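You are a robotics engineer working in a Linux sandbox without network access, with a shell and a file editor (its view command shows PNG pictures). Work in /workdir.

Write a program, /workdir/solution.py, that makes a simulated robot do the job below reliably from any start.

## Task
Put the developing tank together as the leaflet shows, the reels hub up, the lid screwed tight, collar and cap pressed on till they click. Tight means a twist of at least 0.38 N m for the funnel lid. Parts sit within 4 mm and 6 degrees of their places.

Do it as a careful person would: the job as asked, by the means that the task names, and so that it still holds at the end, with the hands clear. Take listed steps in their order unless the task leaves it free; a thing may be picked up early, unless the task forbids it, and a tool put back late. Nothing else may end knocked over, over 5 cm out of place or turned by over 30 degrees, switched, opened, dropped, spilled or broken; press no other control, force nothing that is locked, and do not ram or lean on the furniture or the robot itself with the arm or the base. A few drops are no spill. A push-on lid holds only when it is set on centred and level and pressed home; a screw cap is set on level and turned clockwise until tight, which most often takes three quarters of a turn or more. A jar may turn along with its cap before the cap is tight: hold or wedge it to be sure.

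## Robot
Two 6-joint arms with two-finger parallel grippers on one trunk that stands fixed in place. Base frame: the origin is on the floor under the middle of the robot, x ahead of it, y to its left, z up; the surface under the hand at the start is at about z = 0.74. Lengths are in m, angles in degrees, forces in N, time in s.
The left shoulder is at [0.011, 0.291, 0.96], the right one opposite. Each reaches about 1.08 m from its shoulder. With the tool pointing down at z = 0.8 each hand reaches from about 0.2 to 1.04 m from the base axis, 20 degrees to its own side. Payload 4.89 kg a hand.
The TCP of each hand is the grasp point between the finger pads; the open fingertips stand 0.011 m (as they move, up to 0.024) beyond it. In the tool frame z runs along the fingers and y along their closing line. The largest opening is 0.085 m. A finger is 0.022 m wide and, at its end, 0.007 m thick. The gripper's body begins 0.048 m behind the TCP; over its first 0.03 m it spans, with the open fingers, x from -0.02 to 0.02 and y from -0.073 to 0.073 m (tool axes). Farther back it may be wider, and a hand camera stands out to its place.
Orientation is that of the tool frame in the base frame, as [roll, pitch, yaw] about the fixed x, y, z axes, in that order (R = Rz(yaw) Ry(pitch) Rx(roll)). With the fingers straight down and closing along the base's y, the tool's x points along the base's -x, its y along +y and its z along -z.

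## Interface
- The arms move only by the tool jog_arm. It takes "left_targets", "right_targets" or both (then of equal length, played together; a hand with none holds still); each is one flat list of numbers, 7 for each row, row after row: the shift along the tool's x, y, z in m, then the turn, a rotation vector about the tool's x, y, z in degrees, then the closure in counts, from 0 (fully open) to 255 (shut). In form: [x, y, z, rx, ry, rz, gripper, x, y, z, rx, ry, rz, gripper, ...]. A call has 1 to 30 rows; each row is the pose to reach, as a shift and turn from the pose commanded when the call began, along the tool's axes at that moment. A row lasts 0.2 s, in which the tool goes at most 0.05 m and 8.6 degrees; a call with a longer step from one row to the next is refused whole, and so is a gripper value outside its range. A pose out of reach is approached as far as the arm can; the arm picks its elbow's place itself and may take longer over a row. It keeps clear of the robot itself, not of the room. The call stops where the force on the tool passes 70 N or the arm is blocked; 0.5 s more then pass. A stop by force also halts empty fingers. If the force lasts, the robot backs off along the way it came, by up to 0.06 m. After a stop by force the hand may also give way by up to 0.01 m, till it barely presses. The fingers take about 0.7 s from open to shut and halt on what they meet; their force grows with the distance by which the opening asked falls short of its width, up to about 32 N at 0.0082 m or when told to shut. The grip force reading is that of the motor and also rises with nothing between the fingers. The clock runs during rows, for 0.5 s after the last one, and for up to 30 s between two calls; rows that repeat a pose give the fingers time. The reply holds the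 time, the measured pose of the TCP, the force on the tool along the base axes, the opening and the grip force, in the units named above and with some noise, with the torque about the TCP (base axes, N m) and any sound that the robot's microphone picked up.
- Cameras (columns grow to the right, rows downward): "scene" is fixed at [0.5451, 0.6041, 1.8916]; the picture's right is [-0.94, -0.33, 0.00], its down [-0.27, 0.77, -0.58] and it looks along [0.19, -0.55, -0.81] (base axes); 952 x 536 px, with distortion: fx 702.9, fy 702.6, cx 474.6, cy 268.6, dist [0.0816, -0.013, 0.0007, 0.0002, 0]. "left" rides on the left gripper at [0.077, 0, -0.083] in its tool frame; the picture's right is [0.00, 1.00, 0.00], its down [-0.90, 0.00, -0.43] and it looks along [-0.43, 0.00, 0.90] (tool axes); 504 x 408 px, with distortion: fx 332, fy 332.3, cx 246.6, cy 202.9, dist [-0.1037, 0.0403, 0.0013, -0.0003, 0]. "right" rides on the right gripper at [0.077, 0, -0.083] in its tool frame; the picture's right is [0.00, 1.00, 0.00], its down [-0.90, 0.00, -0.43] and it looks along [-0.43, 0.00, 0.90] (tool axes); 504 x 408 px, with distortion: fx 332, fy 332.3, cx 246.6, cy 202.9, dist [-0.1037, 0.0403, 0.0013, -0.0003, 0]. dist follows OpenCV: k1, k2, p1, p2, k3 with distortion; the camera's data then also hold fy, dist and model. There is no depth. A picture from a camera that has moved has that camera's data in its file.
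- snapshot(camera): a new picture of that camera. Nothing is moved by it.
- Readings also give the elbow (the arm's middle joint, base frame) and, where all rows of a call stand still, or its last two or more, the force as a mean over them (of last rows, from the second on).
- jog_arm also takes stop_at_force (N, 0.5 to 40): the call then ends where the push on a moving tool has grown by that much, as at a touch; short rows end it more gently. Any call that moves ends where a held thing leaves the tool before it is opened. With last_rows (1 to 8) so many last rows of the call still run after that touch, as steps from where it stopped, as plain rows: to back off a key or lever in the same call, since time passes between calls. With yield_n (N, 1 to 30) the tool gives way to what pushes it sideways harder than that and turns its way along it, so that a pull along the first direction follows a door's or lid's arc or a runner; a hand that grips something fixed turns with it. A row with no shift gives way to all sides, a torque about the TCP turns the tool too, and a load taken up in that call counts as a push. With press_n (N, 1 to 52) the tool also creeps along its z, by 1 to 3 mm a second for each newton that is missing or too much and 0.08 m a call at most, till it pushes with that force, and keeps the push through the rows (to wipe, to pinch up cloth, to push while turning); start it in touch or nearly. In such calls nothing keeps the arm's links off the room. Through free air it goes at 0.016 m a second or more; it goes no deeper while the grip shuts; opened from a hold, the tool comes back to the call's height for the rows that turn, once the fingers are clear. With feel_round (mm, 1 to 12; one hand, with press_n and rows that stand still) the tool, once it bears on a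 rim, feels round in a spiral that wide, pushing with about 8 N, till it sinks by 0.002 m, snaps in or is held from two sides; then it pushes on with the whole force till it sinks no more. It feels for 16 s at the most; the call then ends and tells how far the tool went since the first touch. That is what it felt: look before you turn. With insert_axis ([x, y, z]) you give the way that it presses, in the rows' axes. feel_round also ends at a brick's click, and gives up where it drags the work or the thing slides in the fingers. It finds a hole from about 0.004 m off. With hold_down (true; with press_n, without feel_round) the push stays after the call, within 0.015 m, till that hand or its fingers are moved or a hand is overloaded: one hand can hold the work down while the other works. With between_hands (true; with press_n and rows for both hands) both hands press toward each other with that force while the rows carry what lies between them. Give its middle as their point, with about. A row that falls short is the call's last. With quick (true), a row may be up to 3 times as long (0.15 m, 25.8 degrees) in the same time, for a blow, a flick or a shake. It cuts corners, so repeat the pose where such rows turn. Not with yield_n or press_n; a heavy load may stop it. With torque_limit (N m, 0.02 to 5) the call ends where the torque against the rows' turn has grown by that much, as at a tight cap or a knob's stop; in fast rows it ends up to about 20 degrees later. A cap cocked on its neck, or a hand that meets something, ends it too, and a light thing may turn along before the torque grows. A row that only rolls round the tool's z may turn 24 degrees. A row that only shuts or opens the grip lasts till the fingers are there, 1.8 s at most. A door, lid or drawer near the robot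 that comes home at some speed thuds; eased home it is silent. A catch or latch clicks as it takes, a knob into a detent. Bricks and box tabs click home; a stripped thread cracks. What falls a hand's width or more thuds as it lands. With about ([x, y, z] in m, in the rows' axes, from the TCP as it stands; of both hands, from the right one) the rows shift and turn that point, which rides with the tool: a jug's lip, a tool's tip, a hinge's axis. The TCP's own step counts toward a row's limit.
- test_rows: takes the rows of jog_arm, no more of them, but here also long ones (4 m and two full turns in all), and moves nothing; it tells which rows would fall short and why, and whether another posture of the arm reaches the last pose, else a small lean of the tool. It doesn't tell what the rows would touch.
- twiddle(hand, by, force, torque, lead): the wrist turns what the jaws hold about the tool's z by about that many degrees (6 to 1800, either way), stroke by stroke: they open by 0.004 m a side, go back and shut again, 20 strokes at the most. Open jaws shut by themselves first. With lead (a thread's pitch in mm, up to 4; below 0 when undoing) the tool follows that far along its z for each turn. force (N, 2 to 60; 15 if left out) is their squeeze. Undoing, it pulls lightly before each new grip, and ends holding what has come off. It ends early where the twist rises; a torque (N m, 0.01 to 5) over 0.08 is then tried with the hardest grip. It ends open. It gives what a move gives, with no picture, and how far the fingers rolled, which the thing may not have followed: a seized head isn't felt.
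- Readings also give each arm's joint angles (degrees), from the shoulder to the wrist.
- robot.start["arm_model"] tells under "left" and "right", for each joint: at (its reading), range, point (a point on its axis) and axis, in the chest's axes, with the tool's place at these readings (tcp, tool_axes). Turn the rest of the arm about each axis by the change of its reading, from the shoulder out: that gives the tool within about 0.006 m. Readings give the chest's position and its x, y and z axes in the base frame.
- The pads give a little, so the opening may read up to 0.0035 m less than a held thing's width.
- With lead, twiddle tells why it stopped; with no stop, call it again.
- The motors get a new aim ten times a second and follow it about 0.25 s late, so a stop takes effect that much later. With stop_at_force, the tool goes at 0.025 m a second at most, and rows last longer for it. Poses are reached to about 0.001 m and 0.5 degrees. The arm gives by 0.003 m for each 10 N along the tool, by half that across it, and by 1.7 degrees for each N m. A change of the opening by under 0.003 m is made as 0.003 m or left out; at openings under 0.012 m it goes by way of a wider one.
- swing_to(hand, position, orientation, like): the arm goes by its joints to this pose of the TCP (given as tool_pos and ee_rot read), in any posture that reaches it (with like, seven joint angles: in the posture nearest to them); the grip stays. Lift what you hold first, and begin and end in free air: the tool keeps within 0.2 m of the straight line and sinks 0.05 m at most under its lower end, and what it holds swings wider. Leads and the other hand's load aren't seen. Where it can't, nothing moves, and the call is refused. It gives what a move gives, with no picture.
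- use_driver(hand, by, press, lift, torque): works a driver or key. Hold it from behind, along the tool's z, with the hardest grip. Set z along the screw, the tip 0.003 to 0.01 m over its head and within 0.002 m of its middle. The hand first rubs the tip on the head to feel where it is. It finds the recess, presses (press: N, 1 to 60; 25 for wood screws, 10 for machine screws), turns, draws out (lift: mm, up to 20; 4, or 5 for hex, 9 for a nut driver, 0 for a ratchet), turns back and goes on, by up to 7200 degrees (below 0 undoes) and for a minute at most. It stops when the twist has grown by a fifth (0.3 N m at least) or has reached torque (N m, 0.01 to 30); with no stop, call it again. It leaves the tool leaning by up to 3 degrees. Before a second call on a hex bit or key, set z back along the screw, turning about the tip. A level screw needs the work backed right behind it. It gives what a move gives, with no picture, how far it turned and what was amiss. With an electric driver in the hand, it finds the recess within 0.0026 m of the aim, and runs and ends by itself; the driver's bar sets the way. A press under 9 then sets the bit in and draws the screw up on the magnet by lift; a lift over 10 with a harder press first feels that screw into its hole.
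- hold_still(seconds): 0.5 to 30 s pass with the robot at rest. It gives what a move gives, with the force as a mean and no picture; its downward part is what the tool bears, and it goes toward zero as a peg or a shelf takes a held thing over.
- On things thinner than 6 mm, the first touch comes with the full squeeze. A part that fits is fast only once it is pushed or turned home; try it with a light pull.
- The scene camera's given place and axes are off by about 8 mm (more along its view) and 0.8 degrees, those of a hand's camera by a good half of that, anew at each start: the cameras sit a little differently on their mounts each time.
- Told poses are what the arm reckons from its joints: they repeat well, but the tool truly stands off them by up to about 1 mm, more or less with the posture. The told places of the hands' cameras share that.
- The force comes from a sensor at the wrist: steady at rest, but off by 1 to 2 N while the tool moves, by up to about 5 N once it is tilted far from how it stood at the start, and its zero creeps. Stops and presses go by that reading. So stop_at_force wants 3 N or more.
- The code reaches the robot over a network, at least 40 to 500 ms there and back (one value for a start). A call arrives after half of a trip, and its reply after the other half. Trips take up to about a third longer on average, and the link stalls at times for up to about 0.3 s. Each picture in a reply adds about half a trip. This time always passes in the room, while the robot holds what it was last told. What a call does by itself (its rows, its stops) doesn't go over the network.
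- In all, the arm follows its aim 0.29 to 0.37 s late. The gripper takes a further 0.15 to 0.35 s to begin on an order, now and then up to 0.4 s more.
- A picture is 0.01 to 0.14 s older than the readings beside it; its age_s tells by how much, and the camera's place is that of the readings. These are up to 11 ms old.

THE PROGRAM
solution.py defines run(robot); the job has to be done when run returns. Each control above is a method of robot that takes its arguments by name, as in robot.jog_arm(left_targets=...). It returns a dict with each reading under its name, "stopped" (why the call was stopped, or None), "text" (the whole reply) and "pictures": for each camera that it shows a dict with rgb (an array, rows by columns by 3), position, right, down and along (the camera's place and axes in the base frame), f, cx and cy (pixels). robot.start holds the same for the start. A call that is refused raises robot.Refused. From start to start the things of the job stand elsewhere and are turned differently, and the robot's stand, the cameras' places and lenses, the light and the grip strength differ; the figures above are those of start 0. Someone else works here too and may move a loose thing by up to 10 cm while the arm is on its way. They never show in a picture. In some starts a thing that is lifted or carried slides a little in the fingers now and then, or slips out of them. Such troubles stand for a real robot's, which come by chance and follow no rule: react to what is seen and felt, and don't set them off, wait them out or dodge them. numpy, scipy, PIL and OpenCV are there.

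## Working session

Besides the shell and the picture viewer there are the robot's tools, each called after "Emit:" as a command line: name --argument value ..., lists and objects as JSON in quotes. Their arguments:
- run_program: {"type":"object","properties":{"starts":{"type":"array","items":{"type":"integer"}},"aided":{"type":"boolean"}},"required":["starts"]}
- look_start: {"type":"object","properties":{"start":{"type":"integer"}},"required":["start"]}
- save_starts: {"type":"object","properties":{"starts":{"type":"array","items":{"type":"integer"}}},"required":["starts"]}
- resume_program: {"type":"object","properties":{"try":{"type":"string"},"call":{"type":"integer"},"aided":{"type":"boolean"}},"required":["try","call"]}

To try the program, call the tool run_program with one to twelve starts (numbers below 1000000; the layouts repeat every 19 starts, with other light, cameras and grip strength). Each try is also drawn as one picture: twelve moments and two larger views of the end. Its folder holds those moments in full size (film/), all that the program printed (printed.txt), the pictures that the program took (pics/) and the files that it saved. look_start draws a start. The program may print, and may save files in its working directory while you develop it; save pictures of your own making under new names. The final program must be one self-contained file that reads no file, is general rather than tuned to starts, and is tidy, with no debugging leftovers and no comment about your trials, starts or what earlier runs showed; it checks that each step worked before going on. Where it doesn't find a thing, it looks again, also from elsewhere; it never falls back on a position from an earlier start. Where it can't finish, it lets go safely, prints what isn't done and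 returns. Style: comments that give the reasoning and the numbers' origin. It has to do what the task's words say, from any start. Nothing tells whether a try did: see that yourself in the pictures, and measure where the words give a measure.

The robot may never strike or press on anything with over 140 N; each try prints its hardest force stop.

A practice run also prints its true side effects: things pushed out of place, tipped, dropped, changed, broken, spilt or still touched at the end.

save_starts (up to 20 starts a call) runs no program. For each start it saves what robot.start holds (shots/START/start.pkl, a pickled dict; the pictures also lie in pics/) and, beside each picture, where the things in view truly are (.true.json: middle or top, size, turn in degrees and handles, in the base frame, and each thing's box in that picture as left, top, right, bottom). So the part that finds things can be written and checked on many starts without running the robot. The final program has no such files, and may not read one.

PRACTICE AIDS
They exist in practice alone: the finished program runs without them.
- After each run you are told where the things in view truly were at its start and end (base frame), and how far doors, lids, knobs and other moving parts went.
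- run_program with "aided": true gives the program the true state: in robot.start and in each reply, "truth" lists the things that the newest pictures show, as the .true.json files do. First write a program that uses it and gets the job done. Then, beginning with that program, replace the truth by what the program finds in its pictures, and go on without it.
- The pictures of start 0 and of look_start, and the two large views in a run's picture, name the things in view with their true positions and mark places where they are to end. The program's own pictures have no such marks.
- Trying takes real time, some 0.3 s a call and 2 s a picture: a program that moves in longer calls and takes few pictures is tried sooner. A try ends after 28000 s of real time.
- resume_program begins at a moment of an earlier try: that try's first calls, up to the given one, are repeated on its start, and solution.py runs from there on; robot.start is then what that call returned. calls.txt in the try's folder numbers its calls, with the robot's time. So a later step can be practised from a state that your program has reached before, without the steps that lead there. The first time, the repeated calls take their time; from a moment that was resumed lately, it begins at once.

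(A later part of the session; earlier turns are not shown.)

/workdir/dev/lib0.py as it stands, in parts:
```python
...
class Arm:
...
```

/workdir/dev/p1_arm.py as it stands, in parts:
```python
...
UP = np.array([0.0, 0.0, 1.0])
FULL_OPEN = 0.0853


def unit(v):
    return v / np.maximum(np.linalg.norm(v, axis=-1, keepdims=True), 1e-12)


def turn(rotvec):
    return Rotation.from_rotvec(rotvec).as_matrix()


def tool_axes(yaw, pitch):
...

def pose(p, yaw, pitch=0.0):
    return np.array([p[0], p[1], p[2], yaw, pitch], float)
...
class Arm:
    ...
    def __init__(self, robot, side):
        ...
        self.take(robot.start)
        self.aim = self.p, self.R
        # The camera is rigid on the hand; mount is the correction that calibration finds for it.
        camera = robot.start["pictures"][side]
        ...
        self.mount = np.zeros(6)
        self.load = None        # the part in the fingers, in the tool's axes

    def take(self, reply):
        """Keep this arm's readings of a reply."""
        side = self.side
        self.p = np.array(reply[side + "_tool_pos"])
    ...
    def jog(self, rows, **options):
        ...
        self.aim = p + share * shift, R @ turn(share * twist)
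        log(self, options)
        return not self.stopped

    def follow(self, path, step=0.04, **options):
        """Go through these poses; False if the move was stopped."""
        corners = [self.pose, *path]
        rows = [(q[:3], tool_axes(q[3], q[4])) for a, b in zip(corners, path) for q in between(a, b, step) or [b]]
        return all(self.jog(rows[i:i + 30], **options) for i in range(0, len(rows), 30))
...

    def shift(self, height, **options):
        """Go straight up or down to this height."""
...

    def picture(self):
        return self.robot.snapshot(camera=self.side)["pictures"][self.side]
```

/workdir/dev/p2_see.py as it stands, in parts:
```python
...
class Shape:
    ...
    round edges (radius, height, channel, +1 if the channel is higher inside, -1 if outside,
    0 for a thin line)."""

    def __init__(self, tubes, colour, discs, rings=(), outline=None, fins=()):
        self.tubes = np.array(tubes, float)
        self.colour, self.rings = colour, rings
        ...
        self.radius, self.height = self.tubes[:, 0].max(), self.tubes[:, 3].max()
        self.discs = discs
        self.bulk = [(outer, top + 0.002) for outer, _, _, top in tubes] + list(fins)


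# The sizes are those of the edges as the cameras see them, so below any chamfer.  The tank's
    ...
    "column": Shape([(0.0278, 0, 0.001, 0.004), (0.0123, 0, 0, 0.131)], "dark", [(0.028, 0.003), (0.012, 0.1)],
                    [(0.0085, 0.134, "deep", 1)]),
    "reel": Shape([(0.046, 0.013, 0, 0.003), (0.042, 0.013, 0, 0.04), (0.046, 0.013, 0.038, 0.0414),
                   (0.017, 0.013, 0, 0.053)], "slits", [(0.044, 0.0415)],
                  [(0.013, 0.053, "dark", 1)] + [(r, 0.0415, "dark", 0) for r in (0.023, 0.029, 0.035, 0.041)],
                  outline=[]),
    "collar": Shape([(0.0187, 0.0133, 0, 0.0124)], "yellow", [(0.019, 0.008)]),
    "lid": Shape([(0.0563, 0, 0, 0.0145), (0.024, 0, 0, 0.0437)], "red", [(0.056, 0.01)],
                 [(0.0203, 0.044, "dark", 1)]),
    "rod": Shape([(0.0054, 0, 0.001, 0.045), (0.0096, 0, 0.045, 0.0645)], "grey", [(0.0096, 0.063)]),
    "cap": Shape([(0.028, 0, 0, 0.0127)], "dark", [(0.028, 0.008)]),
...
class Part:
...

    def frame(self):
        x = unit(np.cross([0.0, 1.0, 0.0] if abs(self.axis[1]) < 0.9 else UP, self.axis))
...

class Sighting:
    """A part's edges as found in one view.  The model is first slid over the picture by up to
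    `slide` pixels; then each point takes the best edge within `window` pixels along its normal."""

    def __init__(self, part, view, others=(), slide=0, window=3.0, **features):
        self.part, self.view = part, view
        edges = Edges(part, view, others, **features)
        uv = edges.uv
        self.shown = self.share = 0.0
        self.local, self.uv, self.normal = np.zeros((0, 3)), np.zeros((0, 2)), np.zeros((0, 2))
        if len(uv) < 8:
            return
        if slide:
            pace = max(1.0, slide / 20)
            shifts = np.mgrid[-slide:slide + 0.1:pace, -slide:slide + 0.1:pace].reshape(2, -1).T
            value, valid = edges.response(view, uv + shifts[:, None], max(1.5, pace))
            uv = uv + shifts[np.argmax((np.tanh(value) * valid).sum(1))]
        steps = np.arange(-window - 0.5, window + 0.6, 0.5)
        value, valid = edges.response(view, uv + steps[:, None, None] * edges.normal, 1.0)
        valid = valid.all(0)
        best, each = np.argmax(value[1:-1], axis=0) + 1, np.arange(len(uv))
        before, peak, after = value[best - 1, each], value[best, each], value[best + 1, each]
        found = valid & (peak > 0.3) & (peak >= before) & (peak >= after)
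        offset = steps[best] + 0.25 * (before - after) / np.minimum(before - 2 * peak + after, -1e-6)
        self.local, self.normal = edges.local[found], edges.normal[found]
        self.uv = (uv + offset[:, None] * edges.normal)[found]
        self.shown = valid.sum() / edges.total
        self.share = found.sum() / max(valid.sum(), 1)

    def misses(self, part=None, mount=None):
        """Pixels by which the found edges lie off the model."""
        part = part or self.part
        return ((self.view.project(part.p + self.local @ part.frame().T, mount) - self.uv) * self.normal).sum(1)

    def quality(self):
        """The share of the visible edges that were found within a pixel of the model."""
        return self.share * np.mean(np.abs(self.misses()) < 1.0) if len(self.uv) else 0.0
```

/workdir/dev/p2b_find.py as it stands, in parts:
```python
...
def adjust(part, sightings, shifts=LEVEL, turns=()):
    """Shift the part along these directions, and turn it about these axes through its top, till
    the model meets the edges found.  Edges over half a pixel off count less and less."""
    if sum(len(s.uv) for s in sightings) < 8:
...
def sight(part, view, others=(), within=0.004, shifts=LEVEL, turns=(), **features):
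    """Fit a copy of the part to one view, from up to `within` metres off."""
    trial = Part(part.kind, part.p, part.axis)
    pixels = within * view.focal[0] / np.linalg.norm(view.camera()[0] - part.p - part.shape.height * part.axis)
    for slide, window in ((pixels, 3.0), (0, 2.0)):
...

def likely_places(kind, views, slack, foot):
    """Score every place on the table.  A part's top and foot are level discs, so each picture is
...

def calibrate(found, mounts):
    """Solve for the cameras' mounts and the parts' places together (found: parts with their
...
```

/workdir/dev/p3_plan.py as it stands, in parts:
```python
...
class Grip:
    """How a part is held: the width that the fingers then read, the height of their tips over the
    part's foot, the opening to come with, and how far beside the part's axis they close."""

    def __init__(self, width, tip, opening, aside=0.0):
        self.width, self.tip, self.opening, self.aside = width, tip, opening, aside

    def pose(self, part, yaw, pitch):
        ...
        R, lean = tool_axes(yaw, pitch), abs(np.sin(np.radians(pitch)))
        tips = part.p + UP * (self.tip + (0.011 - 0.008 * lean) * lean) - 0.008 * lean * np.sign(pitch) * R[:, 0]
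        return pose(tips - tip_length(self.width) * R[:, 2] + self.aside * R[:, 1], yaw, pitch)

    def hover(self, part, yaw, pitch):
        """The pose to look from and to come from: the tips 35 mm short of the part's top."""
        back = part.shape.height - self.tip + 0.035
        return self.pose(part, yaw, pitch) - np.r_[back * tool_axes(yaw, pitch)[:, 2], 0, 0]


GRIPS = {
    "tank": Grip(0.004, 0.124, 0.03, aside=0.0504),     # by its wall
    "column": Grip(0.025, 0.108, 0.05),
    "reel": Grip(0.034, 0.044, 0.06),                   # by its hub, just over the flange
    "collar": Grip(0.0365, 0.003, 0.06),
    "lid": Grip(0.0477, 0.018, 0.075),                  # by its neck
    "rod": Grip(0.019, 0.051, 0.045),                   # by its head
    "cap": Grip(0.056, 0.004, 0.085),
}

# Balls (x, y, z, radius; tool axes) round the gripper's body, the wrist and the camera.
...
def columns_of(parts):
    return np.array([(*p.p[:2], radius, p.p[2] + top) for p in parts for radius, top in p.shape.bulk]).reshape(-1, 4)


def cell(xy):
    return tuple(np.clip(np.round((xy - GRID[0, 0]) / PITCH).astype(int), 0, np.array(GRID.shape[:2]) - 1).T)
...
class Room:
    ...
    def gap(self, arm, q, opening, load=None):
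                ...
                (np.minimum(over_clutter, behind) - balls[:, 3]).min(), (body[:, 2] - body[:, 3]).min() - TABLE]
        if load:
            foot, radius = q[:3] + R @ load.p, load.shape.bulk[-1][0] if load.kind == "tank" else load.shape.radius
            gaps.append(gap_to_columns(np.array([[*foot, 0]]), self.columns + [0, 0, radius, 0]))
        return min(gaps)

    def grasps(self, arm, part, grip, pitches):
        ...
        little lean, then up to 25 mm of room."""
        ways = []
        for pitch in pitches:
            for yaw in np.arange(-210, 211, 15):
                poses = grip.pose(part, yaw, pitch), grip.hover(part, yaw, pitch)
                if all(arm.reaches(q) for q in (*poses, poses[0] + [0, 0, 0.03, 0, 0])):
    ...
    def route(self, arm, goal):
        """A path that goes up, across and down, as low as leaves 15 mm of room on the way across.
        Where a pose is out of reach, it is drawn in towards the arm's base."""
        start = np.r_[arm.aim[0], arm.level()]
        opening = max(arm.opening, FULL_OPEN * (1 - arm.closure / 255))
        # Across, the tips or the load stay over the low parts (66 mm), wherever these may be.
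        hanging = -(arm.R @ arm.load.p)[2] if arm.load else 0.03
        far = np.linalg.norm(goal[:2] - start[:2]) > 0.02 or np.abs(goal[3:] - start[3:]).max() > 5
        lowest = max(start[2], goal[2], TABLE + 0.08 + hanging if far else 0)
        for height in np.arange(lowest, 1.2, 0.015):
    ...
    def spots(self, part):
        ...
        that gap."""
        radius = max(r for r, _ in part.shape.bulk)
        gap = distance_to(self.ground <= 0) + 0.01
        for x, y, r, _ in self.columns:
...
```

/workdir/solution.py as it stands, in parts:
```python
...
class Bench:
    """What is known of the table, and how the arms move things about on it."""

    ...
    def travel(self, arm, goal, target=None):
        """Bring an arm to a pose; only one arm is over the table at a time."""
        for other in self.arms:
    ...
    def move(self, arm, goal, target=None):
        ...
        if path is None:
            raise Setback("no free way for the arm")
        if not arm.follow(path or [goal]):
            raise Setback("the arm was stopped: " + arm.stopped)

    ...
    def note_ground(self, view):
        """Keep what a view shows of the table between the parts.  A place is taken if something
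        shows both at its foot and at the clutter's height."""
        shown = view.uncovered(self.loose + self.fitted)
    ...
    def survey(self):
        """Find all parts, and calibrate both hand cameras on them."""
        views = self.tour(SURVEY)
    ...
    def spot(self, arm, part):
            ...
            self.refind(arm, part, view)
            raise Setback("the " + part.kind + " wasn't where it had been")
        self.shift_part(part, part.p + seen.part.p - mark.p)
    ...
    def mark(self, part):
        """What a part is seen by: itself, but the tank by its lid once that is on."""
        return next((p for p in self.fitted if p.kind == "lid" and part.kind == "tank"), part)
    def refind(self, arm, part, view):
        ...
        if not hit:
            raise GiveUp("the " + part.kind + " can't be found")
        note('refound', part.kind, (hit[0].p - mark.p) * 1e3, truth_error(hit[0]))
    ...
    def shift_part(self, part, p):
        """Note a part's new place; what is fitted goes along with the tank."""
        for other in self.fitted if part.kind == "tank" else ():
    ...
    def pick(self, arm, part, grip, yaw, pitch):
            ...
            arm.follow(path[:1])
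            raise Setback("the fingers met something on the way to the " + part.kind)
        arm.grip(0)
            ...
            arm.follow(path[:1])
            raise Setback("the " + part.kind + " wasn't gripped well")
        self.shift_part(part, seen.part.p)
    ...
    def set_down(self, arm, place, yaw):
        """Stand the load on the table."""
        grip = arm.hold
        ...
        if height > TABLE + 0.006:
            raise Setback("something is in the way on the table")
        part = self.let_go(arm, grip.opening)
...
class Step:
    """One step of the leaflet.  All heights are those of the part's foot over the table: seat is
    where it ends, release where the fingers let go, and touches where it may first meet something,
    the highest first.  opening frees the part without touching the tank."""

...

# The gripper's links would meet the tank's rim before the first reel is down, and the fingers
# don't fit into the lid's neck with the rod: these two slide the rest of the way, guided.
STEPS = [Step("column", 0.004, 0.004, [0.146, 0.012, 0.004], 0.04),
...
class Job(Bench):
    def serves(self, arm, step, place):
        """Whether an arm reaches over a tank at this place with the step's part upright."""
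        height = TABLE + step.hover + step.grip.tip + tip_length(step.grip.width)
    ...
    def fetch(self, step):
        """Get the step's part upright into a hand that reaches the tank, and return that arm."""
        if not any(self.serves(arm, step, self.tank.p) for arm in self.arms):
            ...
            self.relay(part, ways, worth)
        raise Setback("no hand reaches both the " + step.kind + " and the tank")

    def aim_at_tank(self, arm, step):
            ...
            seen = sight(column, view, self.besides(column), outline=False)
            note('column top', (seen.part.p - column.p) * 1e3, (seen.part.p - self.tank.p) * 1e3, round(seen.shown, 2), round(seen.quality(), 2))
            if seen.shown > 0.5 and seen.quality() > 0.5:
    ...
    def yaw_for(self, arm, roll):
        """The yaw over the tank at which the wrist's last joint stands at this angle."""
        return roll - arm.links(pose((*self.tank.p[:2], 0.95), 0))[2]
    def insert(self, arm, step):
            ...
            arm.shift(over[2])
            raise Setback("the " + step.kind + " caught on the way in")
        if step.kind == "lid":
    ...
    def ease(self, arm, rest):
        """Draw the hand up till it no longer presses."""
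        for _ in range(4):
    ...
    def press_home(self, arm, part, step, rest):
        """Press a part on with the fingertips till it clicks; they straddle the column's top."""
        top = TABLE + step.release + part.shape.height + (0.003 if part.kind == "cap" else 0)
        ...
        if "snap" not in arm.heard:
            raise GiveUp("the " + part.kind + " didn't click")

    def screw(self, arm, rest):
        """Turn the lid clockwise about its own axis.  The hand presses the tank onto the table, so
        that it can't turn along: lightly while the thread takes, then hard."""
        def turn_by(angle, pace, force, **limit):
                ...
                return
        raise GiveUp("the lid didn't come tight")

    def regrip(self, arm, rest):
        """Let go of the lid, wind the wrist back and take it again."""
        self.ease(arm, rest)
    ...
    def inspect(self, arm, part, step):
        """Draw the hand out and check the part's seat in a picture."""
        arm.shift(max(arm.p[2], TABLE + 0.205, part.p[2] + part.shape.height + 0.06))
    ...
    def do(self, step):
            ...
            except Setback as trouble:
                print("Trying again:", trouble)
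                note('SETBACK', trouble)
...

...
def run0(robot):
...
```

```bash
cd /workdir; cp -r dev dev_bak1; python3 - <<'E'
def rep(s,a,b):
    assert s.count(a)==1,(s.count(a),a); return s.replace(a,b)
# ---------------- p1
f='dev/p1_arm.py'; s=open(f).read()
s=rep(s,'''FULL_OPEN = 0.0853

''','''FULL_OPEN = 0.0853


class Setback(Exception):
    """Something went wrong that another attempt may mend."""


class GiveUp(Exception):
    """The job can't be finished."""

''')
s=rep(s,'''def pose(p, yaw''','''def upright_pitch(axis):
    """The tool's pitch at which an axis, given in the tool's frame, points straight up."""
    return np.degrees(np.arctan2(-axis[0], -axis[2]))


def pose(p, yaw''')
s=rep(s,'''        self.aim = self.p, self.R
''','''        self.aim, self.plan = (self.p, self.R), self.pose
''')
s=rep(s,'''        log(self, options)
        return not self.stopped
''','''        self.plan = self.plan if plain else self.pose
        log(self, options)
        if self.dropped():
            raise Setback("the " + self.load.kind + " slipped out of the fingers")
        return not self.stopped

    def dropped(self):
        return self.load is not None and self.opening < self.hold.width / 2
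''')
s=rep(s,'''        corners = [self.pose, *path]
''','''        corners, self.plan = [self.pose, *path], path[-1]
''')
a=s.index('    def shift(self'); b=s.index('    def picture')
s=s[:a]+'''    def rise(self, by):
        self.follow([self.plan + [0, 0, by, 0, 0]])

    def back_off(self, by):
        self.follow([self.plan - np.r_[by * self.R[:, 2], 0, 0]])

    def held(self):
        """The load as it lies in the base frame."""
        return self.load.moved(self.p, self.R)

    def own(self, part):
        """A part as it lies in the tool's frame."""
        return part.moved(-self.R.T @ self.p, self.R.T)

'''+s[b:]
s=rep(s,'''        self.load = None        # the part in the fingers, in the tool's axes
''','''        self.load = None        # the part in the fingers, in the tool's axes
        self.hold = None        # the grip that it is held by
        self.bias = None        # what a fit of the load in a picture is off by
        self.rest = None        # upward force and twist with nothing touched
''')
open(f,'w').write(s)
# ---------------- p2
f='dev/p2_see.py'; s=open(f).read()
s=rep(s,'''    0 for a thin line)."""

    def __init__(self, tubes, colour, discs, rings=(), outline=None, fins=()):
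''','''    0 for a thin line).  discs (radius, height) are level faces that are filled with the colour.
    lying is for a part that can topple: the height of its foot's middle then, and its axis's slope."""

    def __init__(self, tubes, colour, discs, rings=(), outline=None, fins=(), lying=None):
''')
s=rep(s,"        self.discs = discs\n","        self.discs, self.lying = discs, lying\n")
s=rep(s,'''[(0.0085, 0.134, "deep", 1)]),''','''[(0.0085, 0.134, "deep", 1)], lying=(0.0278, -0.117)),''')
s=rep(s,'''[(0.013, 0.053, "dark", 1)] + [(r, 0.0415, "dark", 0)''','''[(0.013, 0.053, "deep", 1)] + [(r, 0.0415, "deep", 0)''')
s=rep(s,'(0.024, 0, 0, 0.0437)','(0.024, 0.0203, 0, 0.0437)')
s=rep(s,'''"grey", [(0.0096, 0.063)]),''','''"grey", [(0.0096, 0.063)],
                 lying=(0.0054, 0.09)),''')
s=rep(s,'''    def frame(self):''','''    def upright(self):
        return self.axis[2] > 0.9

    def columns(self):
        """Upright cylinders (x, y, radius, top) that enclose the part."""
        if self.upright():
            return [(*self.p[:2], radius, self.p[2] + top) for radius, top in self.shape.bulk]
        return [(x, y, radius, z + radius) for radius, top in self.shape.bulk
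                for x, y, z in self.p + np.outer(np.arange(0, top, 0.008), self.axis)]

    def frame(self):''')
a=s.index('class Sighting'); 
s=s[:a]+'''class Sighting:
    """A part's edges as found in one view.  The model is first slid over the picture by up to
    `slide` pixels; then each point takes the best edge within `window` grains along its normal.
    A grain is a pixel, or from close by the 0.6 mm to which the shapes are true."""

    def __init__(self, part, view, others=(), slide=0, window=3.0, **features):
        self.part, self.view = part, view
        edges = Edges(part, view, others, **features)
        uv, self.grain = edges.uv, max(1.0, 0.0006 * edges.per_metre)
        self.shown = self.share = 0.0
        self.local, self.uv, self.normal = np.zeros((0, 3)), np.zeros((0, 2)), np.zeros((0, 2))
        if len(uv) < 8:
            return
        if slide:
            pace = max(1.0, slide / 20)
            shifts = np.mgrid[-slide:slide + 0.1:pace, -slide:slide + 0.1:pace].reshape(2, -1).T
            value, valid = edges.response(view, uv + shifts[:, None], max(1.5, pace, self.grain))
            uv = uv + shifts[np.argmax((np.tanh(value) * valid).sum(1))]
        steps = self.grain * np.arange(-window - 0.5, window + 0.6, 0.5)
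        value, valid = edges.response(view, uv + steps[:, None, None] * edges.normal, self.grain)
        valid = valid.all(0)
        best, each = np.argmax(value[1:-1], axis=0) + 1, np.arange(len(uv))
        before, peak, after = value[best - 1, each], value[best, each], value[best + 1, each]
        found = valid & (peak > 0.3) & (peak >= before) & (peak >= after)
        offset = steps[best] + 0.25 * self.grain * (before - after) / np.minimum(before - 2 * peak + after, -1e-6)
        self.local, self.normal = edges.local[found], edges.normal[found]
        self.uv = (uv + offset[:, None] * edges.normal)[found]
        self.shown = valid.sum() / edges.total
        self.share = found.sum() / max(valid.sum(), 1)

    def misses(self, part=None, mount=None):
        """Grains by which the found edges lie off the model."""
        part = part or self.part
        off = self.view.project(part.p + self.local @ part.frame().T, mount) - self.uv
        return (off * self.normal).sum(1) / self.grain

    def quality(self):
        """The share of the visible edges that were found within a grain of the model."""
        return self.share * np.mean(np.abs(self.misses()) < 1.0) if len(self.uv) else 0.0
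'''
open(f,'w').write(s)
# ---------------- p2b
f='dev/p2b_find.py'; s=open(f).read()
s=rep(s,'Edges over half a pixel off','Edges over half a grain off')
s=rep(s,'''    """Fit a copy of the part to one view, from up to `within` metres off."""
    trial = Part(part.kind, part.p, part.axis)
''','''    """Fit a copy of the part to one view, from up to `within` metres off.  One that lies on the
    table may point another way, too."""
    trial = Part(part.kind, part.p, part.axis)
    turns = [UP] if shifts is LEVEL and not part.upright() else turns
''')
a=s.index('def likely_places'); b=s.index('def calibrate')
s=s[:a]+'''def footprints(shape, axis):
    """Level patches (cells round the foot's middle, height) that a part fills when seen from
    above: its discs or, if it lies, its side view."""
    if axis[2] > 0.9:
        return [(np.pad(disc(radius - 0.001), 4), z) for radius, z in shape.discs]
    reach = int((shape.height + 0.02) / PITCH)
    x, y = PITCH * np.mgrid[-reach:reach + 1, -reach:reach + 1]
    along, beside = x * axis[0] + y * axis[1], np.abs(y * axis[0] - x * axis[1])
    cells = np.any([(beside < outer) & (along > foot) & (along < top) for outer, _, foot, top in shape.tubes], axis=0)
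    return [(cells.astype(np.float32), shape.lying[0] + shape.lying[1] * shape.height / 2)]


def likely_places(shape, views, slack, foot, axes):
    """Score every place on the table for each of these axes.  Each picture is laid onto the
    heights of the part's footprints, which must be filled with its colour, while a band round them
    is largely free of it.  slack allows for cameras that disagree."""
    laid = []
    for view in views:
        places = [view.project(grid_at(foot + z)) for _, z in footprints(shape, axes[0])]
        laid.append([(sample(view.tints[shape.colour] * view.free, uv), sample(view.free, uv)) for uv in places])
    scores = []
    for axis in axes:
        patches = [(inner, cv2.dilate(inner, round_cells(0.014)) - cv2.dilate(inner, round_cells(0.004)))
                   for inner, _ in footprints(shape, axis)]
        total, weight = np.zeros(GRID.shape[:2]), np.full(GRID.shape[:2], 0.5)
        for layers in laid:
            fills, shown = [], []
            for (coloured, free), kernels in zip(layers, patches):
                seen = [cv2.filter2D(free, -1, k / k.sum()) for k in kernels]
                fill, beside = (cv2.filter2D(coloured, -1, k / k.sum()) / (share + 0.05) for k, share in zip(kernels, seen))
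                fills.append(fill - 0.7 * beside)
                shown.append(seen[0])
            seen = np.clip(2 * np.min(shown, axis=0) - 0.7, 0, 1)
            total += cv2.dilate(np.clip(np.min(fills, axis=0), 0, 1) * seen, round_cells(slack))
            weight += seen
        scores.append(cv2.GaussianBlur(total / weight, (0, 0), 1.0))
    return np.array(scores)


def find(kind, views, others, slack=0.002, foot=TABLE, lying=False):
    """The part of this kind that the views bear out best, with its sightings, or None.  The other
    parts' places are left out."""
    shape, axes, lift = SHAPES[kind], [UP], 0.0
    if lying:
        lift, slope = shape.lying
        axes = [unit(np.array([np.cos(a), np.sin(a), slope])) for a in np.radians(np.arange(0, 360, 5))]
    score = likely_places(shape, views, slack, foot, axes)
    for x, y, radius, _ in [column for other in others for column in other.columns()[:1]] if foot == TABLE else ():
        score[:, np.linalg.norm(GRID - (x, y), axis=2) < 0.8 * (radius + shape.radius * (not lying))] = 0
    best, least, floor = None, 0.1, max(0.08, 0.4 * score.max())
    for _ in range(4):
        if score.max() < floor:
            break
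        way, *index = np.unravel_index(score.argmax(), score.shape)
        place = GRID[tuple(index)]
        score[:, np.linalg.norm(GRID - place, axis=2) < 0.01 + shape.radius / 2] = 0
        part = Part(kind, [*place, foot + lift], axes[way])
        good, weight = confirm(part, views, others, 2 * slack + 0.005)
        if good and weight > least:
            part.p[:2] = np.median([s.part.p[:2] for s in good], axis=0)
            adjust(part, good, turns=[UP] if lying else ())
            best, least = (part, good), weight
    return best


'''+s[b:]
s=rep(s,'''def footprints''','''def round_cells(radius):
    return (disc(radius) > 0.5).astype(np.uint8)


def footprints''')
open(f,'w').write(s)
# ---------------- p3
f='dev/p3_plan.py'; s=open(f).read()
s=rep(s,'''    part's foot, the opening to come with, and how far beside the part's axis they close."""

    def __init__(self, width, tip, opening, aside=0.0):
        self.width, self.tip, self.opening, self.aside = width, tip, opening, aside
''','''    part's foot, the opening to come with, and how far beside the part's axis they close.  On a
    part that lies, the tips' height counts from the point `along` its axis."""

    def __init__(self, width, tip, opening, aside=0.0, along=0.0):
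        self.width, self.tip, self.opening, self.aside, self.along = width, tip, opening, aside, along
''')
s=rep(s,'''        tips = part.p + UP * (self.tip + (0.011 - 0.008 * lean) * lean) - 0.008 * lean * np.sign(pitch) * R[:, 0]
''','''        corner = part.p + self.along * part.axis + self.tip * UP
        tips = corner + UP * (0.011 - 0.008 * lean) * lean - 0.008 * lean * np.sign(pitch) * R[:, 0]
''')
s=rep(s,'''        back = part.shape.height - self.tip + 0.035
        return self.pose(part, yaw, pitch) - np.r_[back * tool_axes(yaw, pitch)[:, 2], 0, 0]
''','''        return self.pose(part, yaw, pitch) - np.r_[self.depth(part) * tool_axes(yaw, pitch)[:, 2], 0, 0]

    def depth(self, part):
        return (part.shape.height if part.upright() else 0.01) - self.tip + 0.035
''')
s=rep(s,'''    "reel": Grip(0.034, 0.044, 0.06), ''','''    "reel": Grip(0.034, 0.0435, 0.06),''')
s=rep(s,'''Grip(0.0365, 0.003, 0.06)''','''Grip(0.0365, 0.002, 0.06)''')
s=rep(s,'''Grip(0.004, 0.124, 0.03, aside=0.0504),''','''Grip(0.005, 0.120, 0.03, aside=0.0504),''')
s=rep(s,'''Grip(0.056, 0.004, 0.085),
}
''','''Grip(0.056, 0.003, 0.085),
}
# A toppled part is taken near its top, with the fingers 2 mm over the table.
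LYING_GRIPS = {"column": Grip(0.025, -0.0118, 0.05, along=0.12), "rod": Grip(0.019, -0.0084, 0.045, along=0.056)}
CLOSED_TANK_GRIP = Grip(0.0477, 0.15, 0.075)            # by the lid's neck
''')
s=rep(s,'''    return np.array([(*p.p[:2], radius, p.p[2] + top) for p in parts for radius, top in p.shape.bulk]).reshape(-1, 4)''','''    return np.array([column for part in parts for column in part.columns()]).reshape(-1, 4)''')
s=rep(s,'''        if load:
            foot, radius = q[:3] + R @ load.p, load.shape.bulk[-1][0] if load.kind == "tank" else load.shape.radius
            gaps.append(gap_to_columns(np.array([[*foot, 0]]), self.columns + [0, 0, radius, 0]))
''','''        if load:
            foot = np.r_[q[:2] + (R @ load.p)[:2], q[2] - hanging(load, q), 0]
            gaps.append(gap_to_columns(foot[None], self.columns + [0, 0, load.shape.girth, 0]))
''')
s=rep(s,'''def cell(xy):''','''def hanging(load, q):
    """How far a load's lowest point lies under the TCP at a pose."""
    there = load.moved(np.zeros(3), tool_axes(q[3], q[4]))
    return load.shape.radius * np.linalg.norm(there.axis[:2]) - there.p[2]


def cell(xy):''')
s=rep(s,'''        ways = []
        for pitch in pitches:
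            for yaw in np.arange(-210, 211, 15):
''','''        heading = np.degrees(np.arctan2(part.axis[1], part.axis[0]))
        ways = []
        for pitch in pitches:
            for yaw in np.arange(-210, 211, 15) if part.upright() else heading + np.arange(-360, 361, 180):
''')
s=rep(s,'''        start = np.r_[arm.aim[0], arm.level()]
''','''        start = arm.plan
''')
s=rep(s,'''        hanging = -(arm.R @ arm.load.p)[2] if arm.load else 0.03
''','''        below = max(hanging(arm.load, q) for q in (start, goal)) if arm.load else 0.03
''')
s=rep(s,'TABLE + 0.08 + hanging if','TABLE + 0.08 + below if')
s=rep(s,'''        radius = max(r for r, _ in part.shape.bulk)
''','''        radius = part.shape.girth
''')
open(f,'w').write(s)
f='dev/p2_see.py'; s=open(f).read()
s=rep(s,''' + list(fins)
''',''' + list(fins)
        self.girth = max(radius for radius, _ in self.bulk)
''')
open(f,'w').write(s)
E
cat > dev/p4_bench.py <<'E'


# ------------------------------------------------------------- looking, moving, picking up

KINDS = ("lid", "reel", "reel", "collar", "tank", "column", "cap", "rod")    # the plainest to see first
# Poses for the left arm, mirrored for the right: straight down over the table's front, and leaning
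# out over its back.  Their yaws differ widely, which is what tells a camera's mount.
SURVEY = [(0.68, 0.42, 1.10, 0, 0), (0.92, 0.40, 1.07, 150, -25), (0.88, 0.10, 1.07, 135, -25),
          (0.68, 0.12, 1.10, 0, 0), (0.80, 0.25, 1.00, -90, 0)]
SECOND_LOOK = [(0.70, 0.50, 0.98, -30, 0), (0.95, 0.48, 0.99, 170, -25), (0.95, 0.22, 0.99, 150, -25),
               (0.90, 0.02, 0.99, 135, -25), (0.72, 0.02, 0.98, 30, 0), (0.72, 0.27, 0.98, 0, 0)]
PARKED = (0.55, 0.55, 1.10, 0, 0)
MIRROR = np.array([1, -1, 1, -1, 1])
TOUCH = 4.0     # N; the wrist's reading is off by up to 2 N while it moves


class Bench:
    """What is known of the table, and how the arms move things about on it."""

    def __init__(self, robot):
        self.robot = robot
        self.arms = [Arm(robot, side) for side in ("left", "right")]
        self.busy = list(self.arms)     # the arms that are not parked
        self.loose = []                 # parts that stand on the table, the tank among them
        self.fitted = []                # parts that are in or on the tank
        self.lifted = None              # the part in a hand, at the place that it was taken from
        self.ground = np.zeros(GRID.shape[:2], int)     # 1 bare, -1 taken by something else, 0 not seen

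    @property
    def tank(self):
        return next((p for p in self.loose if p.kind == "tank"), None)

    def besides(self, part=None):
        """The other parts on the table."""
        return [p for p in self.loose + (self.fitted if self.tank else []) if p is not part]

    def room(self, target=None):
        return Room(self.loose if target is self.tank else self.besides(), self.ground, target)

    def mark(self, part):
        """What a part is seen by: itself, but the tank by its lid once that is on."""
        return next((p for p in self.fitted if p.kind == "lid" and part.kind == "tank"), part)

    def grip_for(self, part):
        if self.mark(part) is not part:
            return CLOSED_TANK_GRIP
        return (GRIPS if part.upright() else LYING_GRIPS)[part.kind]

    def place(self, part, p, axis=UP):
        """Note a part's new place; what is fitted goes along with the tank."""
        for other in self.fitted if part.kind == "tank" else ():
            other.p = other.p + p - part.p
        part.p, part.axis = np.array(p), axis

    def place_by_mark(self, part, seen):
        self.place(part, part.p + seen.p - self.mark(part).p, seen.axis)

    # -- moving

    def park(self, arm):
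        if arm in self.busy:
            self.move(arm, np.array(PARKED) * (1 if arm.side == "left" else MIRROR))
            self.busy.remove(arm)

    def travel(self, arm, goal):
        """Bring an arm to a pose; only one arm is over the table at a time."""
        for other in self.arms:
            if other is not arm:
                self.park(other)
        self.busy = [arm]
        self.move(arm, goal)

    def move(self, arm, goal):
        path = self.room().route(arm, goal)
        if path is None:
            raise Setback("no free way for the arm")
        if not arm.follow(path or [goal]):
            raise Setback("the arm was stopped: " + arm.stopped)

    # -- looking

    def look(self, arm):
        view = View(arm.picture(), arm)
        keep_view(view, arm)
        if arm.load:
            self.watch_load(arm, view)
            view.free = view.uncovered([arm.held()])
        return view

    @staticmethod
    def fit_load(arm, view, slide):
        """The load's sighting, from a start that much lower.  Between flat pads it can sink, and
        turn about their closing line; the rod shows too little of itself to tell the latter."""
        trial = arm.held().moved(-slide * UP, np.eye(3))
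        return sight(trial, view, (), 0.001, [UP], [] if trial.kind == "rod" else [arm.R[:, 1]])

    def watch_load(self, arm, view):
        """Follow the load if it has slid in the fingers.  The fit is compared with one made while
        the part still stood on the table, so that the model's own errors drop out."""
        slides = np.arange(0, 0.021, 0.002)
        fits = [self.fit_load(arm, view, slide) for slide in slides]
        seen = fits[np.argmax([fit.quality() - 5 * slide for fit, slide in zip(fits, slides)])]
        now = arm.own(seen.part)
        note('load', now.kind, arm.opening, (now.p + arm.bias[0] - arm.load.p) * 1e3, 'tilt', np.degrees(now.axis + arm.bias[1] - arm.load.axis)[0].round(1), round(seen.shown, 2), round(seen.quality(), 2), 'was', truth_error(arm.held()))
        if seen.quality() > 0.5:
            arm.load = Part(now.kind, now.p + arm.bias[0], unit(now.axis + arm.bias[1]))
        note('   now', truth_error(arm.held()))

    def note_ground(self, view):
        """Keep what a view shows of the table between the parts.  A place is taken if something
        shows both at its foot and at the clutter's height."""
        shown = view.uncovered(self.besides())
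        foot, top = (view.project(grid_at(z)) for z in (TABLE, CLUTTER_TOP - 0.006))
        self.ground[sample(view.bare * shown, foot) > 0.9] = 1
        self.ground[np.minimum(sample(view.taken * shown, foot), sample(view.taken * shown, top)) > 0.9] = -1
        for x, y, radius, _ in columns_of(self.loose):
            self.ground[np.linalg.norm(GRID - (x, y), axis=2) < radius + 0.004] = 1

    def tour(self, poses):
        views = []
        for arm in self.arms:
            for q in poses:
                self.travel(arm, np.array(q) * (1 if arm.side == "left" else MIRROR))
                views.append(self.look(arm))
        return views

    def survey(self):
        """Find all parts, and calibrate both hand cameras on them."""
        views, mounts, found = [], [arm.mount for arm in self.arms], []
        for poses in (SURVEY, SECOND_LOOK):
            if len(found) < 3:
                views, found = views + self.tour(poses), []
                for kind in KINDS[:5]:
                    found += filter(None, [find(kind, views, [part for part, _ in found], slack=0.008)])
        if len(found) < 3:
            raise GiveUp("the parts can't be found on the table")
        calibrate(found, mounts)
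        for view in views:
            view.free = view.unmasked()
        self.loose, missing = [part for part, _ in found], list(KINDS)
        for part in self.loose:
            missing.remove(part.kind)
        for kind in missing:
            self.loose.append(self.search(kind, views, self.loose, [SECOND_LOOK]))
        calibrate([(p, confirm(p, views, self.besides(p), 0.003)[0]) for p in self.loose], mounts)
        for view in views:
            self.note_ground(view)

    def search(self, kind, views, others, tours, foot=TABLE):
        """Find a part, standing or toppled, in these views.  Failing that, they are replaced by
        those of one tour after the other."""
        for poses in [None, *tours]:
            if poses:
                views[:] = self.tour(poses)
            hit = find(kind, views, others, foot=foot)
            if not hit and SHAPES[kind].lying:
                hit = find(kind, views, others, lying=True)
            if hit:
                return hit[0]
        raise GiveUp("the " + kind + " can't be found")

    def refind(self, arm, part):
        """Look for a part that has left its place: from high over it, then everywhere."""
        mark = self.mark(part)
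        others = [p for p in self.besides(part) if part is not self.tank or p in self.loose]
        self.travel(arm, Room.within_reach(arm, pose((*part.p[:2], 1.06), arm.plan[3], np.clip(arm.plan[4], -25, 25))))
        views = [self.look(arm)]
        seen = self.search(mark.kind, views, others, [SURVEY, SECOND_LOOK], TABLE if mark is part else mark.p[2])
        note('refound', part.kind, (seen.p - mark.p) * 1e3, seen.axis, truth_error(seen))
        self.place_by_mark(part, seen)
        for view in views:
            self.note_ground(view)

    def spot(self, arm, part):
        """Look at a part from close by, correct its place and return the view.  One that is over
        3 mm off may still be on the move, so it takes a second look."""
        for _ in range(3):
            view, mark = self.look(arm), self.mark(part)
            seen = sight(mark, view, self.besides(mark), 0.007)
            note('spot', mark.kind, (seen.part.p - mark.p) * 1e3, round(seen.shown, 2), round(seen.quality(), 2), truth_error(seen.part))
            if seen.shown < 0.2 or seen.quality() < 0.5:
                break
            moved = np.linalg.norm(seen.part.p - mark.p)
            self.place_by_mark(part, seen.part)
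            if moved < 0.003:
                self.note_ground(view)
                return view
        self.refind(arm, part)
        raise Setback("the " + part.kind + " wasn't where it had been")

    # -- handling

    def pick(self, arm, part, yaw, pitch):
        """Grip a part that is on the table, measure how it sits in the fingers, and lift it."""
        grip = self.grip_for(part)
        arm.closure = counts(grip.opening)
        self.travel(arm, grip.hover(part, yaw, pitch))
        self.spot(arm, part)
        path = [grip.hover(part, yaw, pitch), grip.pose(part, yaw, pitch)]
        if not arm.follow(path, stop_at_force=TOUCH + 1) and np.linalg.norm(arm.p - path[1][:3]) > 0.003:
            arm.follow(path[:1])
            raise Setback("the fingers met something on the way to the " + part.kind)
        arm.grip(0)
        # The fingers centre the part along their closing line.
        across = arm.R[:, 1]
        off = across @ (arm.p - part.p - grip.along * part.axis) - grip.aside
        self.place(part, part.p + off * across * [1, 1, 0], part.axis)
        view, mark = self.look(arm), self.mark(part)
        seen = sight(mark, view, self.besides(mark))
        note('gripped', part.kind, arm.opening, (seen.part.p - mark.p) * 1e3, round(seen.shown, 2), round(seen.quality(), 2), truth_error(seen.part))
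        if abs(arm.opening - grip.width) > 0.003 or seen.quality() < 0.4:
            arm.grip(grip.opening)
            arm.follow(path[:1])
            raise Setback("the " + part.kind + " wasn't gripped well")
        self.place_by_mark(part, seen.part)
        self.loose.remove(part)
        self.lifted, arm.load, arm.hold = part, arm.own(part), grip
        fit = arm.own(self.fit_load(arm, view, 0).part)
        arm.bias = arm.load.p - fit.p, arm.load.axis - fit.axis
        note('bias', arm.bias[0] * 1e3, np.degrees(arm.bias[1]))
        arm.rise(0.02)

    @staticmethod
    def carrying(load, foot, yaw):
        """The pose that holds a load upright with its foot at this place."""
        pitch = upright_pitch(load.axis)
        return pose(foot - tool_axes(yaw, pitch) @ load.p, yaw, pitch)

    def lower(self, arm, touches, deepest, enough):
        """Lower the load till its foot is at the deepest height or it meets something; True if it
        is then low enough.  A stop takes 0.25 s, so round the heights where it may touch it goes
        at 10 mm/s."""
        start = z = arm.plan[2] - hanging(arm.load, arm.plan) - TABLE
        path = []
        while z > deepest:
            slow = [touch + 0.006 for touch in touches if touch - 0.004 < z]
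            z = max(deepest, z - 0.002 if any(z <= begin + 1e-6 for begin in slow) else max([z - 0.04] + slow))
            path.append(arm.plan + [0, 0, z - start, 0, 0])
        arm.follow(path, stop_at_force=TOUCH)
        note('lowered', arm.load.kind, round(arm.held().p[2] - TABLE, 4), enough, arm.force)
        if arm.held().p[2] > TABLE + enough:
            self.look(arm)      # it may have slid in the fingers, and so be lower than thought
        return arm.held().p[2] <= TABLE + enough

    def unload(self, arm, height):
        """Take the load off the arm's books, as standing at this height under the hand."""
        part, self.lifted = self.lifted, None
        self.place(part, np.r_[arm.held().p[:2], TABLE + height])
        arm.load = None
        return part

    def set_down(self, arm, place, yaw):
        """Stand the load on the table."""
        over = np.r_[place, TABLE + 0.025]
        self.travel(arm, self.carrying(arm.load, over, yaw))
        self.look(arm)
        arm.follow([self.carrying(arm.load, over, yaw)])
        if not self.lower(arm, [0], -0.004, 0.005):
            self.ground[np.linalg.norm(GRID - place, axis=2) < 0.02] = -1
            arm.rise(0.02)
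            raise Setback("something is in the way on the table")
        self.loose.append(self.unload(arm, 0))
        arm.grip(arm.hold.opening)
        arm.back_off(self.grip_for(self.loose[-1]).depth(self.loose[-1]))

    def berth(self, arm, part, pitch, worth, suits=lambda there, room: True):
        """The best free place that suits (worth rates places) where an arm can set a part down
        at this pitch, and the yaws to do it at; None if there is none."""
        others = [p for p in self.besides(part) if part is not self.tank or p in self.loose]
        places, gaps = Room(others, self.ground).spots(part)
        places = places[np.argsort(-worth(places) - 3 * np.minimum(gaps, 0.04))]
        near = np.linalg.norm(places - arm.base[:2], axis=1) < 0.9 + 0.004 * abs(pitch)
        for place in places[near][:60]:
            there = Part(part.kind, [*place, TABLE])
            room = Room(others + [there], self.ground, there)
            ways = room.grasps(arm, there, self.grip_for(there), [pitch]) if suits(there, room) else []
            if ways:
                return place, ways
        return None

    def relay(self, part, worth, suits):
        """Stand a part at a better place, leaning the hand as little as it takes to reach both.
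        A toppled part is turned up on the way, which takes a lean of 45 degrees either side."""
        room, grip = self.room(part), self.grip_for(part)
        for lean in (0, 10, 20, 30, 40) if part.upright() else (45, 30, 15):
            options = {}
            for arm in self.arms:
                for cost, yaw, pitch in room.grasps(arm, part, grip, {lean, -lean}):
                    down = round(upright_pitch(tool_axes(yaw, pitch).T @ part.axis))
                    if abs(down) < 85:
                        options.setdefault((arm, down), (cost, yaw, pitch))
            for (arm, down), (_, yaw, pitch) in sorted(options.items(), key=lambda option: option[1]):
                berth = self.berth(arm, part, down, worth, suits)
                if berth:
                    note('relay', part.kind, arm.side, yaw, pitch, down, berth[0])
                    self.pick(arm, part, yaw, pitch)
                    self.set_down(arm, berth[0], min(berth[1], key=lambda way: way[0] + abs(way[1] - yaw) / 600)[1])
                    return
        raise GiveUp("the " + part.kind + " is out of reach")

    def put_away(self, arm):
        """Set the load down at a free place nearby."""
        berth = self.berth(arm, self.lifted, upright_pitch(arm.load.axis),
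                           lambda places: -np.linalg.norm(places - arm.p[:2], axis=1))
        if not berth:
            raise GiveUp("there is no room to put the " + arm.load.kind + " down")
        self.set_down(arm, berth[0], min(berth[1], key=lambda way: way[0] + abs(way[1] - arm.plan[3]) / 600)[1])

    def retrieve(self, arm):
        """Find the part that has slipped out of this hand."""
        part = self.unload(arm, 0)
        self.loose.append(part)
        arm.grip(FULL_OPEN)
        self.refind(arm, part)
E
cat > dev/p5_job.py <<'E'


# ---------------------------------------------------------------------------------- the job

class Step:
    """One step of the leaflet.  All heights are those of the part's foot over the table: seat is
    where it ends, release where the fingers let go, and touches where it may first meet something.
    opening frees the part without touching the tank."""

    def __init__(self, kind, seat, release, touches, opening):
        self.kind, self.seat, self.release, self.touches, self.opening = kind, seat, release, touches, opening
        self.grip = GRIPS[kind]
        self.hover = 0.012 + (0.176 if kind in ("rod", "cap") else 0.146)    # over the lid's neck or the rim


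# The gripper's links would meet the tank's rim before the first reel is down, and the fingers
# don't fit into the lid's neck with the rod: these two slide the rest of the way, guided.
STEPS = [Step("column", 0.004, 0.004, [0.012, 0.004], 0.04),
         Step("reel", 0.008, 0.060, [0.146, 0.138], 0.043),
         Step("reel", 0.062, 0.062, [0.146, 0.138, 0.062], 0.043),
         Step("collar", 0.116, 0.118, [0.138, 0.118], 0.046),
         Step("lid", 0.132, 0.135, [0.146, 0.135], 0.07),
         Step("rod", 0.105, 0.126, [0.176, 0.15, 0.14], 0.03),
         Step("cap", 0.164, 0.1655, [0.176, 0.1655], 0.075)]
TIGHT = 0.5     # N m: a third over the 0.38 asked, and under the 0.7 at which the fingers slip
HOLD_DOWN = 50  # N: so pressed, the tank holds on the table up to about 0.65 N m
GIVE = 0.0005   # m by which the arm and the fingers give for each N along the tool
WOUND = 160     # degrees of the wrist's last joint, from which its whole range is left for screwing


class Job(Bench):

    def serves(self, arm, step, place):
        """Whether an arm reaches over a tank at this place with the step's part upright."""
        height = TABLE + step.hover + step.grip.tip + tip_length(step.grip.width)
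        return arm.links(pose((*place[:2], height), 0))[1] <= 0.988

    def fetch(self, step):
        """Get the step's part upright into a hand that reaches the tank, and return that arm."""
        for arm in self.arms:
            if arm.load:
                if arm.load.kind == step.kind and abs(upright_pitch(arm.load.axis)) < 5 and self.serves(arm, step, self.tank.p):
                    return arm
                self.put_away(arm)
        if not any(self.serves(arm, step, self.tank.p) for arm in self.arms):
            start = self.tank.p[:2]
            self.relay(self.tank, lambda places: -3 * np.linalg.norm(places - start, axis=1),
                       lambda there, _: any(self.serves(arm, STEPS[0], there.p + [0.008, 0, 0]) for arm in self.arms))
        arms = [arm for arm in self.arms if self.serves(arm, step, self.tank.p)]

        def ways(part, room):
            return [(cost - 0.2 * (arm in self.busy), yaw, arm, part)
                    for arm in arms for cost, yaw, _ in room.grasps(arm, part, step.grip, [0])[:1]]

        def worth(places):
            reach = np.min([np.linalg.norm(places - arm.base[:2], axis=1) for arm in arms], axis=0)
            return -0.3 * np.linalg.norm(places - part.p[:2], axis=1) - 10 * np.maximum(reach - 0.87, 0)

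        for _ in range(3):
            parts = [p for p in self.loose if p.kind == step.kind]
            direct = [way for part in parts if part.upright() for way in ways(part, self.room(part))]
            if direct:
                _, yaw, arm, part = min(direct, key=lambda way: way[0])
                self.pick(arm, part, yaw, 0)
                return arm
            part = min(parts, key=lambda p: np.linalg.norm(p.p - self.tank.p))
            self.relay(part, worth, ways)
        raise Setback("no hand reaches both the " + step.kind + " and the tank")

    def yaw_for(self, arm, roll):
        """The yaw over the tank at which the wrist's last joint stands at this angle."""
        return roll - arm.links(pose((*self.tank.p[:2], 0.95), 0))[2]

    def aim_at_tank(self, arm, step):
        """Look past the load at the tank, and return the pose that holds it over its place.  The
        tank shows best 85 mm to one side and 40 mm towards the camera."""
        looks = []
        for roll in [WOUND] if step.kind == "lid" else range(-150, 151, 15):
            yaw = self.yaw_for(arm, roll)
            for side in (1, -1):
                foot = self.tank.p + UP * (step.hover + 0.03) - tool_axes(yaw, 0) @ [0.04, side * 0.085, 0]
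                looks.append(self.carrying(arm.load, foot, yaw))
        look = min(looks, key=lambda q: abs(q[3] - arm.plan[3]) + 1e4 * max(arm.links(q)[1] - 0.992, 0))
        self.travel(arm, Room.within_reach(arm, look))
        view = self.spot(arm, self.tank)
        centre = self.tank.p
        if step.kind in ("reel", "collar"):
            column = self.fitted[0]
            seen = sight(column, view, self.besides(column), outline=False)
            note('column top', (seen.part.p - column.p) * 1e3, (seen.part.p - self.tank.p) * 1e3, round(seen.shown, 2), round(seen.quality(), 2))
            if seen.shown > 0.5 and seen.quality() > 0.6:
                column.p = seen.part.p
            centre = column.p
        return self.carrying(arm.load, np.r_[centre[:2], TABLE + step.hover], look[3])

    def insert(self, arm, step):
        """Bring the load to its place; the fingers stay on it."""
        over = self.aim_at_tank(arm, step)
        if not arm.reaches(over) or abs(over[4]) > 5:
            raise Setback("the " + step.kind + " has to be gripped anew")
        arm.follow([Room.within_reach(arm, q) for q in between(arm.plan, over + [0, 0, 0.015, 0, 0], 0.02)] + [over])
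        arm.rest, arm.heard = (arm.force[2], arm.torque[2]), ""
        slides = step.release > step.seat + 0.005
        if not self.lower(arm, step.touches, step.release - (0 if slides else 0.003), step.release + 0.0025):
            arm.follow([over + [0, 0, 0.005, 0, 0]])
            raise Setback("the " + step.kind + " caught on the way in")
        self.fitted.append(self.unload(arm, step.seat))

    def ease(self, arm):
        """Draw the hand up till it no longer presses."""
        for _ in range(4):
            if arm.force[2] - arm.rest[0] > 3:
                arm.rise(GIVE * (arm.force[2] - arm.rest[0] - 1))

    def press_home(self, arm, part, step):
        """Press a part on with the fingertips till it clicks; they straddle the column's top."""
        top = TABLE + step.release + part.shape.height + (0.003 if part.kind == "cap" else 0)
        for force in (35, 50):
            if "snap" not in arm.heard:
                arm.follow([pose((*part.p[:2], top + 0.004 + tip_length(0.03)), arm.plan[3])])
                arm.grip(0.03)
                arm.jog([arm.aim] * 8, press_n=force)
                note('pressed', part.kind, round(arm.p[2] - tip_length(0.03) - top, 4), arm.heard)
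                self.ease(arm)
                arm.grip(0.036)
        if "snap" not in arm.heard:
            raise Setback("the " + part.kind + " didn't click")

    def screw(self, arm, lid):
        """Turn the lid clockwise about its own axis.  The hand presses the tank onto the table, so
        that it can't turn along: lightly while the thread takes, then hard."""
        held = arm.own(Part("lid", np.r_[lid.p[:2], arm.p[2] - 0.04]))

        def turn_by(angle, pace, force, **limit):
            if arm.force[2] - arm.rest[0] < 0.8 * force:
                arm.jog([arm.aim] * 6, press_n=force)
            foot, angle = held.moved(*arm.aim).p, min(angle, arm.links(arm.pose)[2] + 168)
            path = [self.carrying(held, foot, arm.pose[3] - a) for a in np.linspace(0, angle, int(angle / pace) + 2)[1:]]
            arm.jog([(q[:3], tool_axes(q[3], q[4])) for q in path], press_n=force, **limit)
            return arm.torque[2] - arm.rest[1]

        twist, seated = turn_by(45, 7.5, 12), False
        for _ in range(16):
            if arm.links(arm.pose)[2] < -160:
                self.regrip(arm, held)
            if not seated:
                twist = turn_by(170, 6, HOLD_DOWN, torque_limit=0.12)
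                seated = bool(arm.stopped) or twist > 0.2
                continue
            # Past the seat the twist grows by 0.027 N m a degree.  A stop by torque comes late and
            # turns the hand back, so the rest goes in steps, with a reading after each.
            twist = turn_by(np.clip((TIGHT + 0.04 - twist) / 0.027, 2, 6), 2, HOLD_DOWN)
            if twist >= TIGHT:
                note('tight', twist)
                return
        raise GiveUp("the lid didn't come tight")

    def regrip(self, arm, held):
        """Let go of the lid, wind the wrist back and take it again."""
        self.ease(arm)
        foot = held.moved(arm.p, arm.R).p + 0.001 * UP
        arm.grip(0.06)
        arm.follow([self.carrying(held, foot, yaw) for yaw in np.linspace(arm.pose[3], self.yaw_for(arm, WOUND), 45)])
        arm.grip(0)

    def inspect(self, arm, part, step):
        """Draw the hand out and check the part's seat in a picture."""
        arm.rise(max(TABLE + 0.205, part.p[2] + part.shape.height + 0.06) - arm.plan[2])
        view, mark = self.look(arm), self.mark(self.tank)
        tank = sight(mark, view, self.besides(mark))
        seen = sight(part, view, self.besides(part), outline=part.kind != "column")
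        full = sight(part, view, self.besides(part), shifts=np.eye(3), outline=part.kind != "column")
        note('inspect', part.kind, 'tank', (tank.part.p - mark.p) * 1e3, round(tank.shown, 2), round(tank.quality(), 2), 'part', (seen.part.p - tank.part.p) * 1e3, round(seen.shown, 2), round(seen.quality(), 2), 'full', (full.part.p - part.p) * 1e3, round(full.quality(), 2))
        note_truth()
        if tank.shown > 0.3 and tank.quality() > 0.6:
            self.place_by_mark(self.tank, tank.part)
        if seen.shown > 0.3 and seen.quality() > 0.6 and part is not mark:
            part.p = seen.part.p

    def fit(self, step):
        arm = self.fetch(step)
        self.insert(arm, step)
        part = self.fitted[-1]
        try:
            if step.kind == "lid":
                self.screw(arm, part)
        finally:
            self.ease(arm)
            arm.grip(step.opening)
        if step.kind in ("collar", "cap"):
            self.press_home(arm, part, step)
        self.inspect(arm, part, step)

    def do(self, step):
        for _ in range(8):
            try:
                for arm in self.arms:
                    if arm.dropped():
                        self.retrieve(arm)
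                self.fit(step)
                return
            except Setback as trouble:
                print("Trying again:", trouble)
                note('SETBACK', trouble)
                if len(self.fitted) > STEPS.index(step):
                    break
        raise GiveUp("the " + step.kind + " could not be fitted")


def run(robot):
    job = Job(robot)
    try:
        job.survey()
        for step in STEPS:
            note('STEP', step.kind)
            job.do(step)
        print("The tank is put together.")
    except (GiveUp, Setback) as trouble:
        print("Not finished:", trouble)
    for arm in job.arms:
        job.park(arm)
    finish_debug(job)
E
python3 build.py; cat t6.py
```

```text
1334 lines
from vis import *
import sys,time,glob
def survey(vs,mounts):
    found=[]
    for kind in ('lid','reel','reel','collar','tank'):
        f=find(kind,vs,[p for p,_ in found],slack=.008)
        if f: found.append(f)
    calibrate(found,list(mounts.values()))
    parts=[p for p,_ in found]
    for v in vs: v.free=v.unmasked()
    for kind in ('column','cap','rod'):
        f=find(kind,vs,parts)
        if f: parts.append(f[0])
    cf=[confirm(p,vs,[o for o in parts if o is not p],.003) for p in parts]
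    calibrate([(p,c[0]) for p,c in zip(parts,cf)],list(mounts.values()))
    return parts,cf
if __name__=='__main__':
  for d in sorted(glob.glob('runs/013_start*')):
    s=int(d.split('start')[1]); t0=time.time()
    vs,mounts=loadviews(d+'/views.pkl'); T=truthparts(s)
    if len(sys.argv)>1: vs=[v for i,v in enumerate(vs) if str(i%5) in sys.argv[1]]
    parts,cf=survey(vs,mounts)
    out=[]
    for p,c in zip(parts,cf):
        t=min([t for t in T if t.kind==p.kind],key=lambda t:np.linalg.norm(t.p-p.p)); e=(p.p-t.p)*1e3
        out.append(f"{p.kind[:3]} {e[0]:.1f},{e[1]:.1f} n{len(c[0])} w{c[1]:.1f}")
    print(s,len(parts),f'{time.time()-t0:.0f}s',' | '.join(out))
    if s in(8,11): print([np.r_[np.degrees(m[:3]),m[3:]*1e3].round(2) for m in mounts.values()])
```

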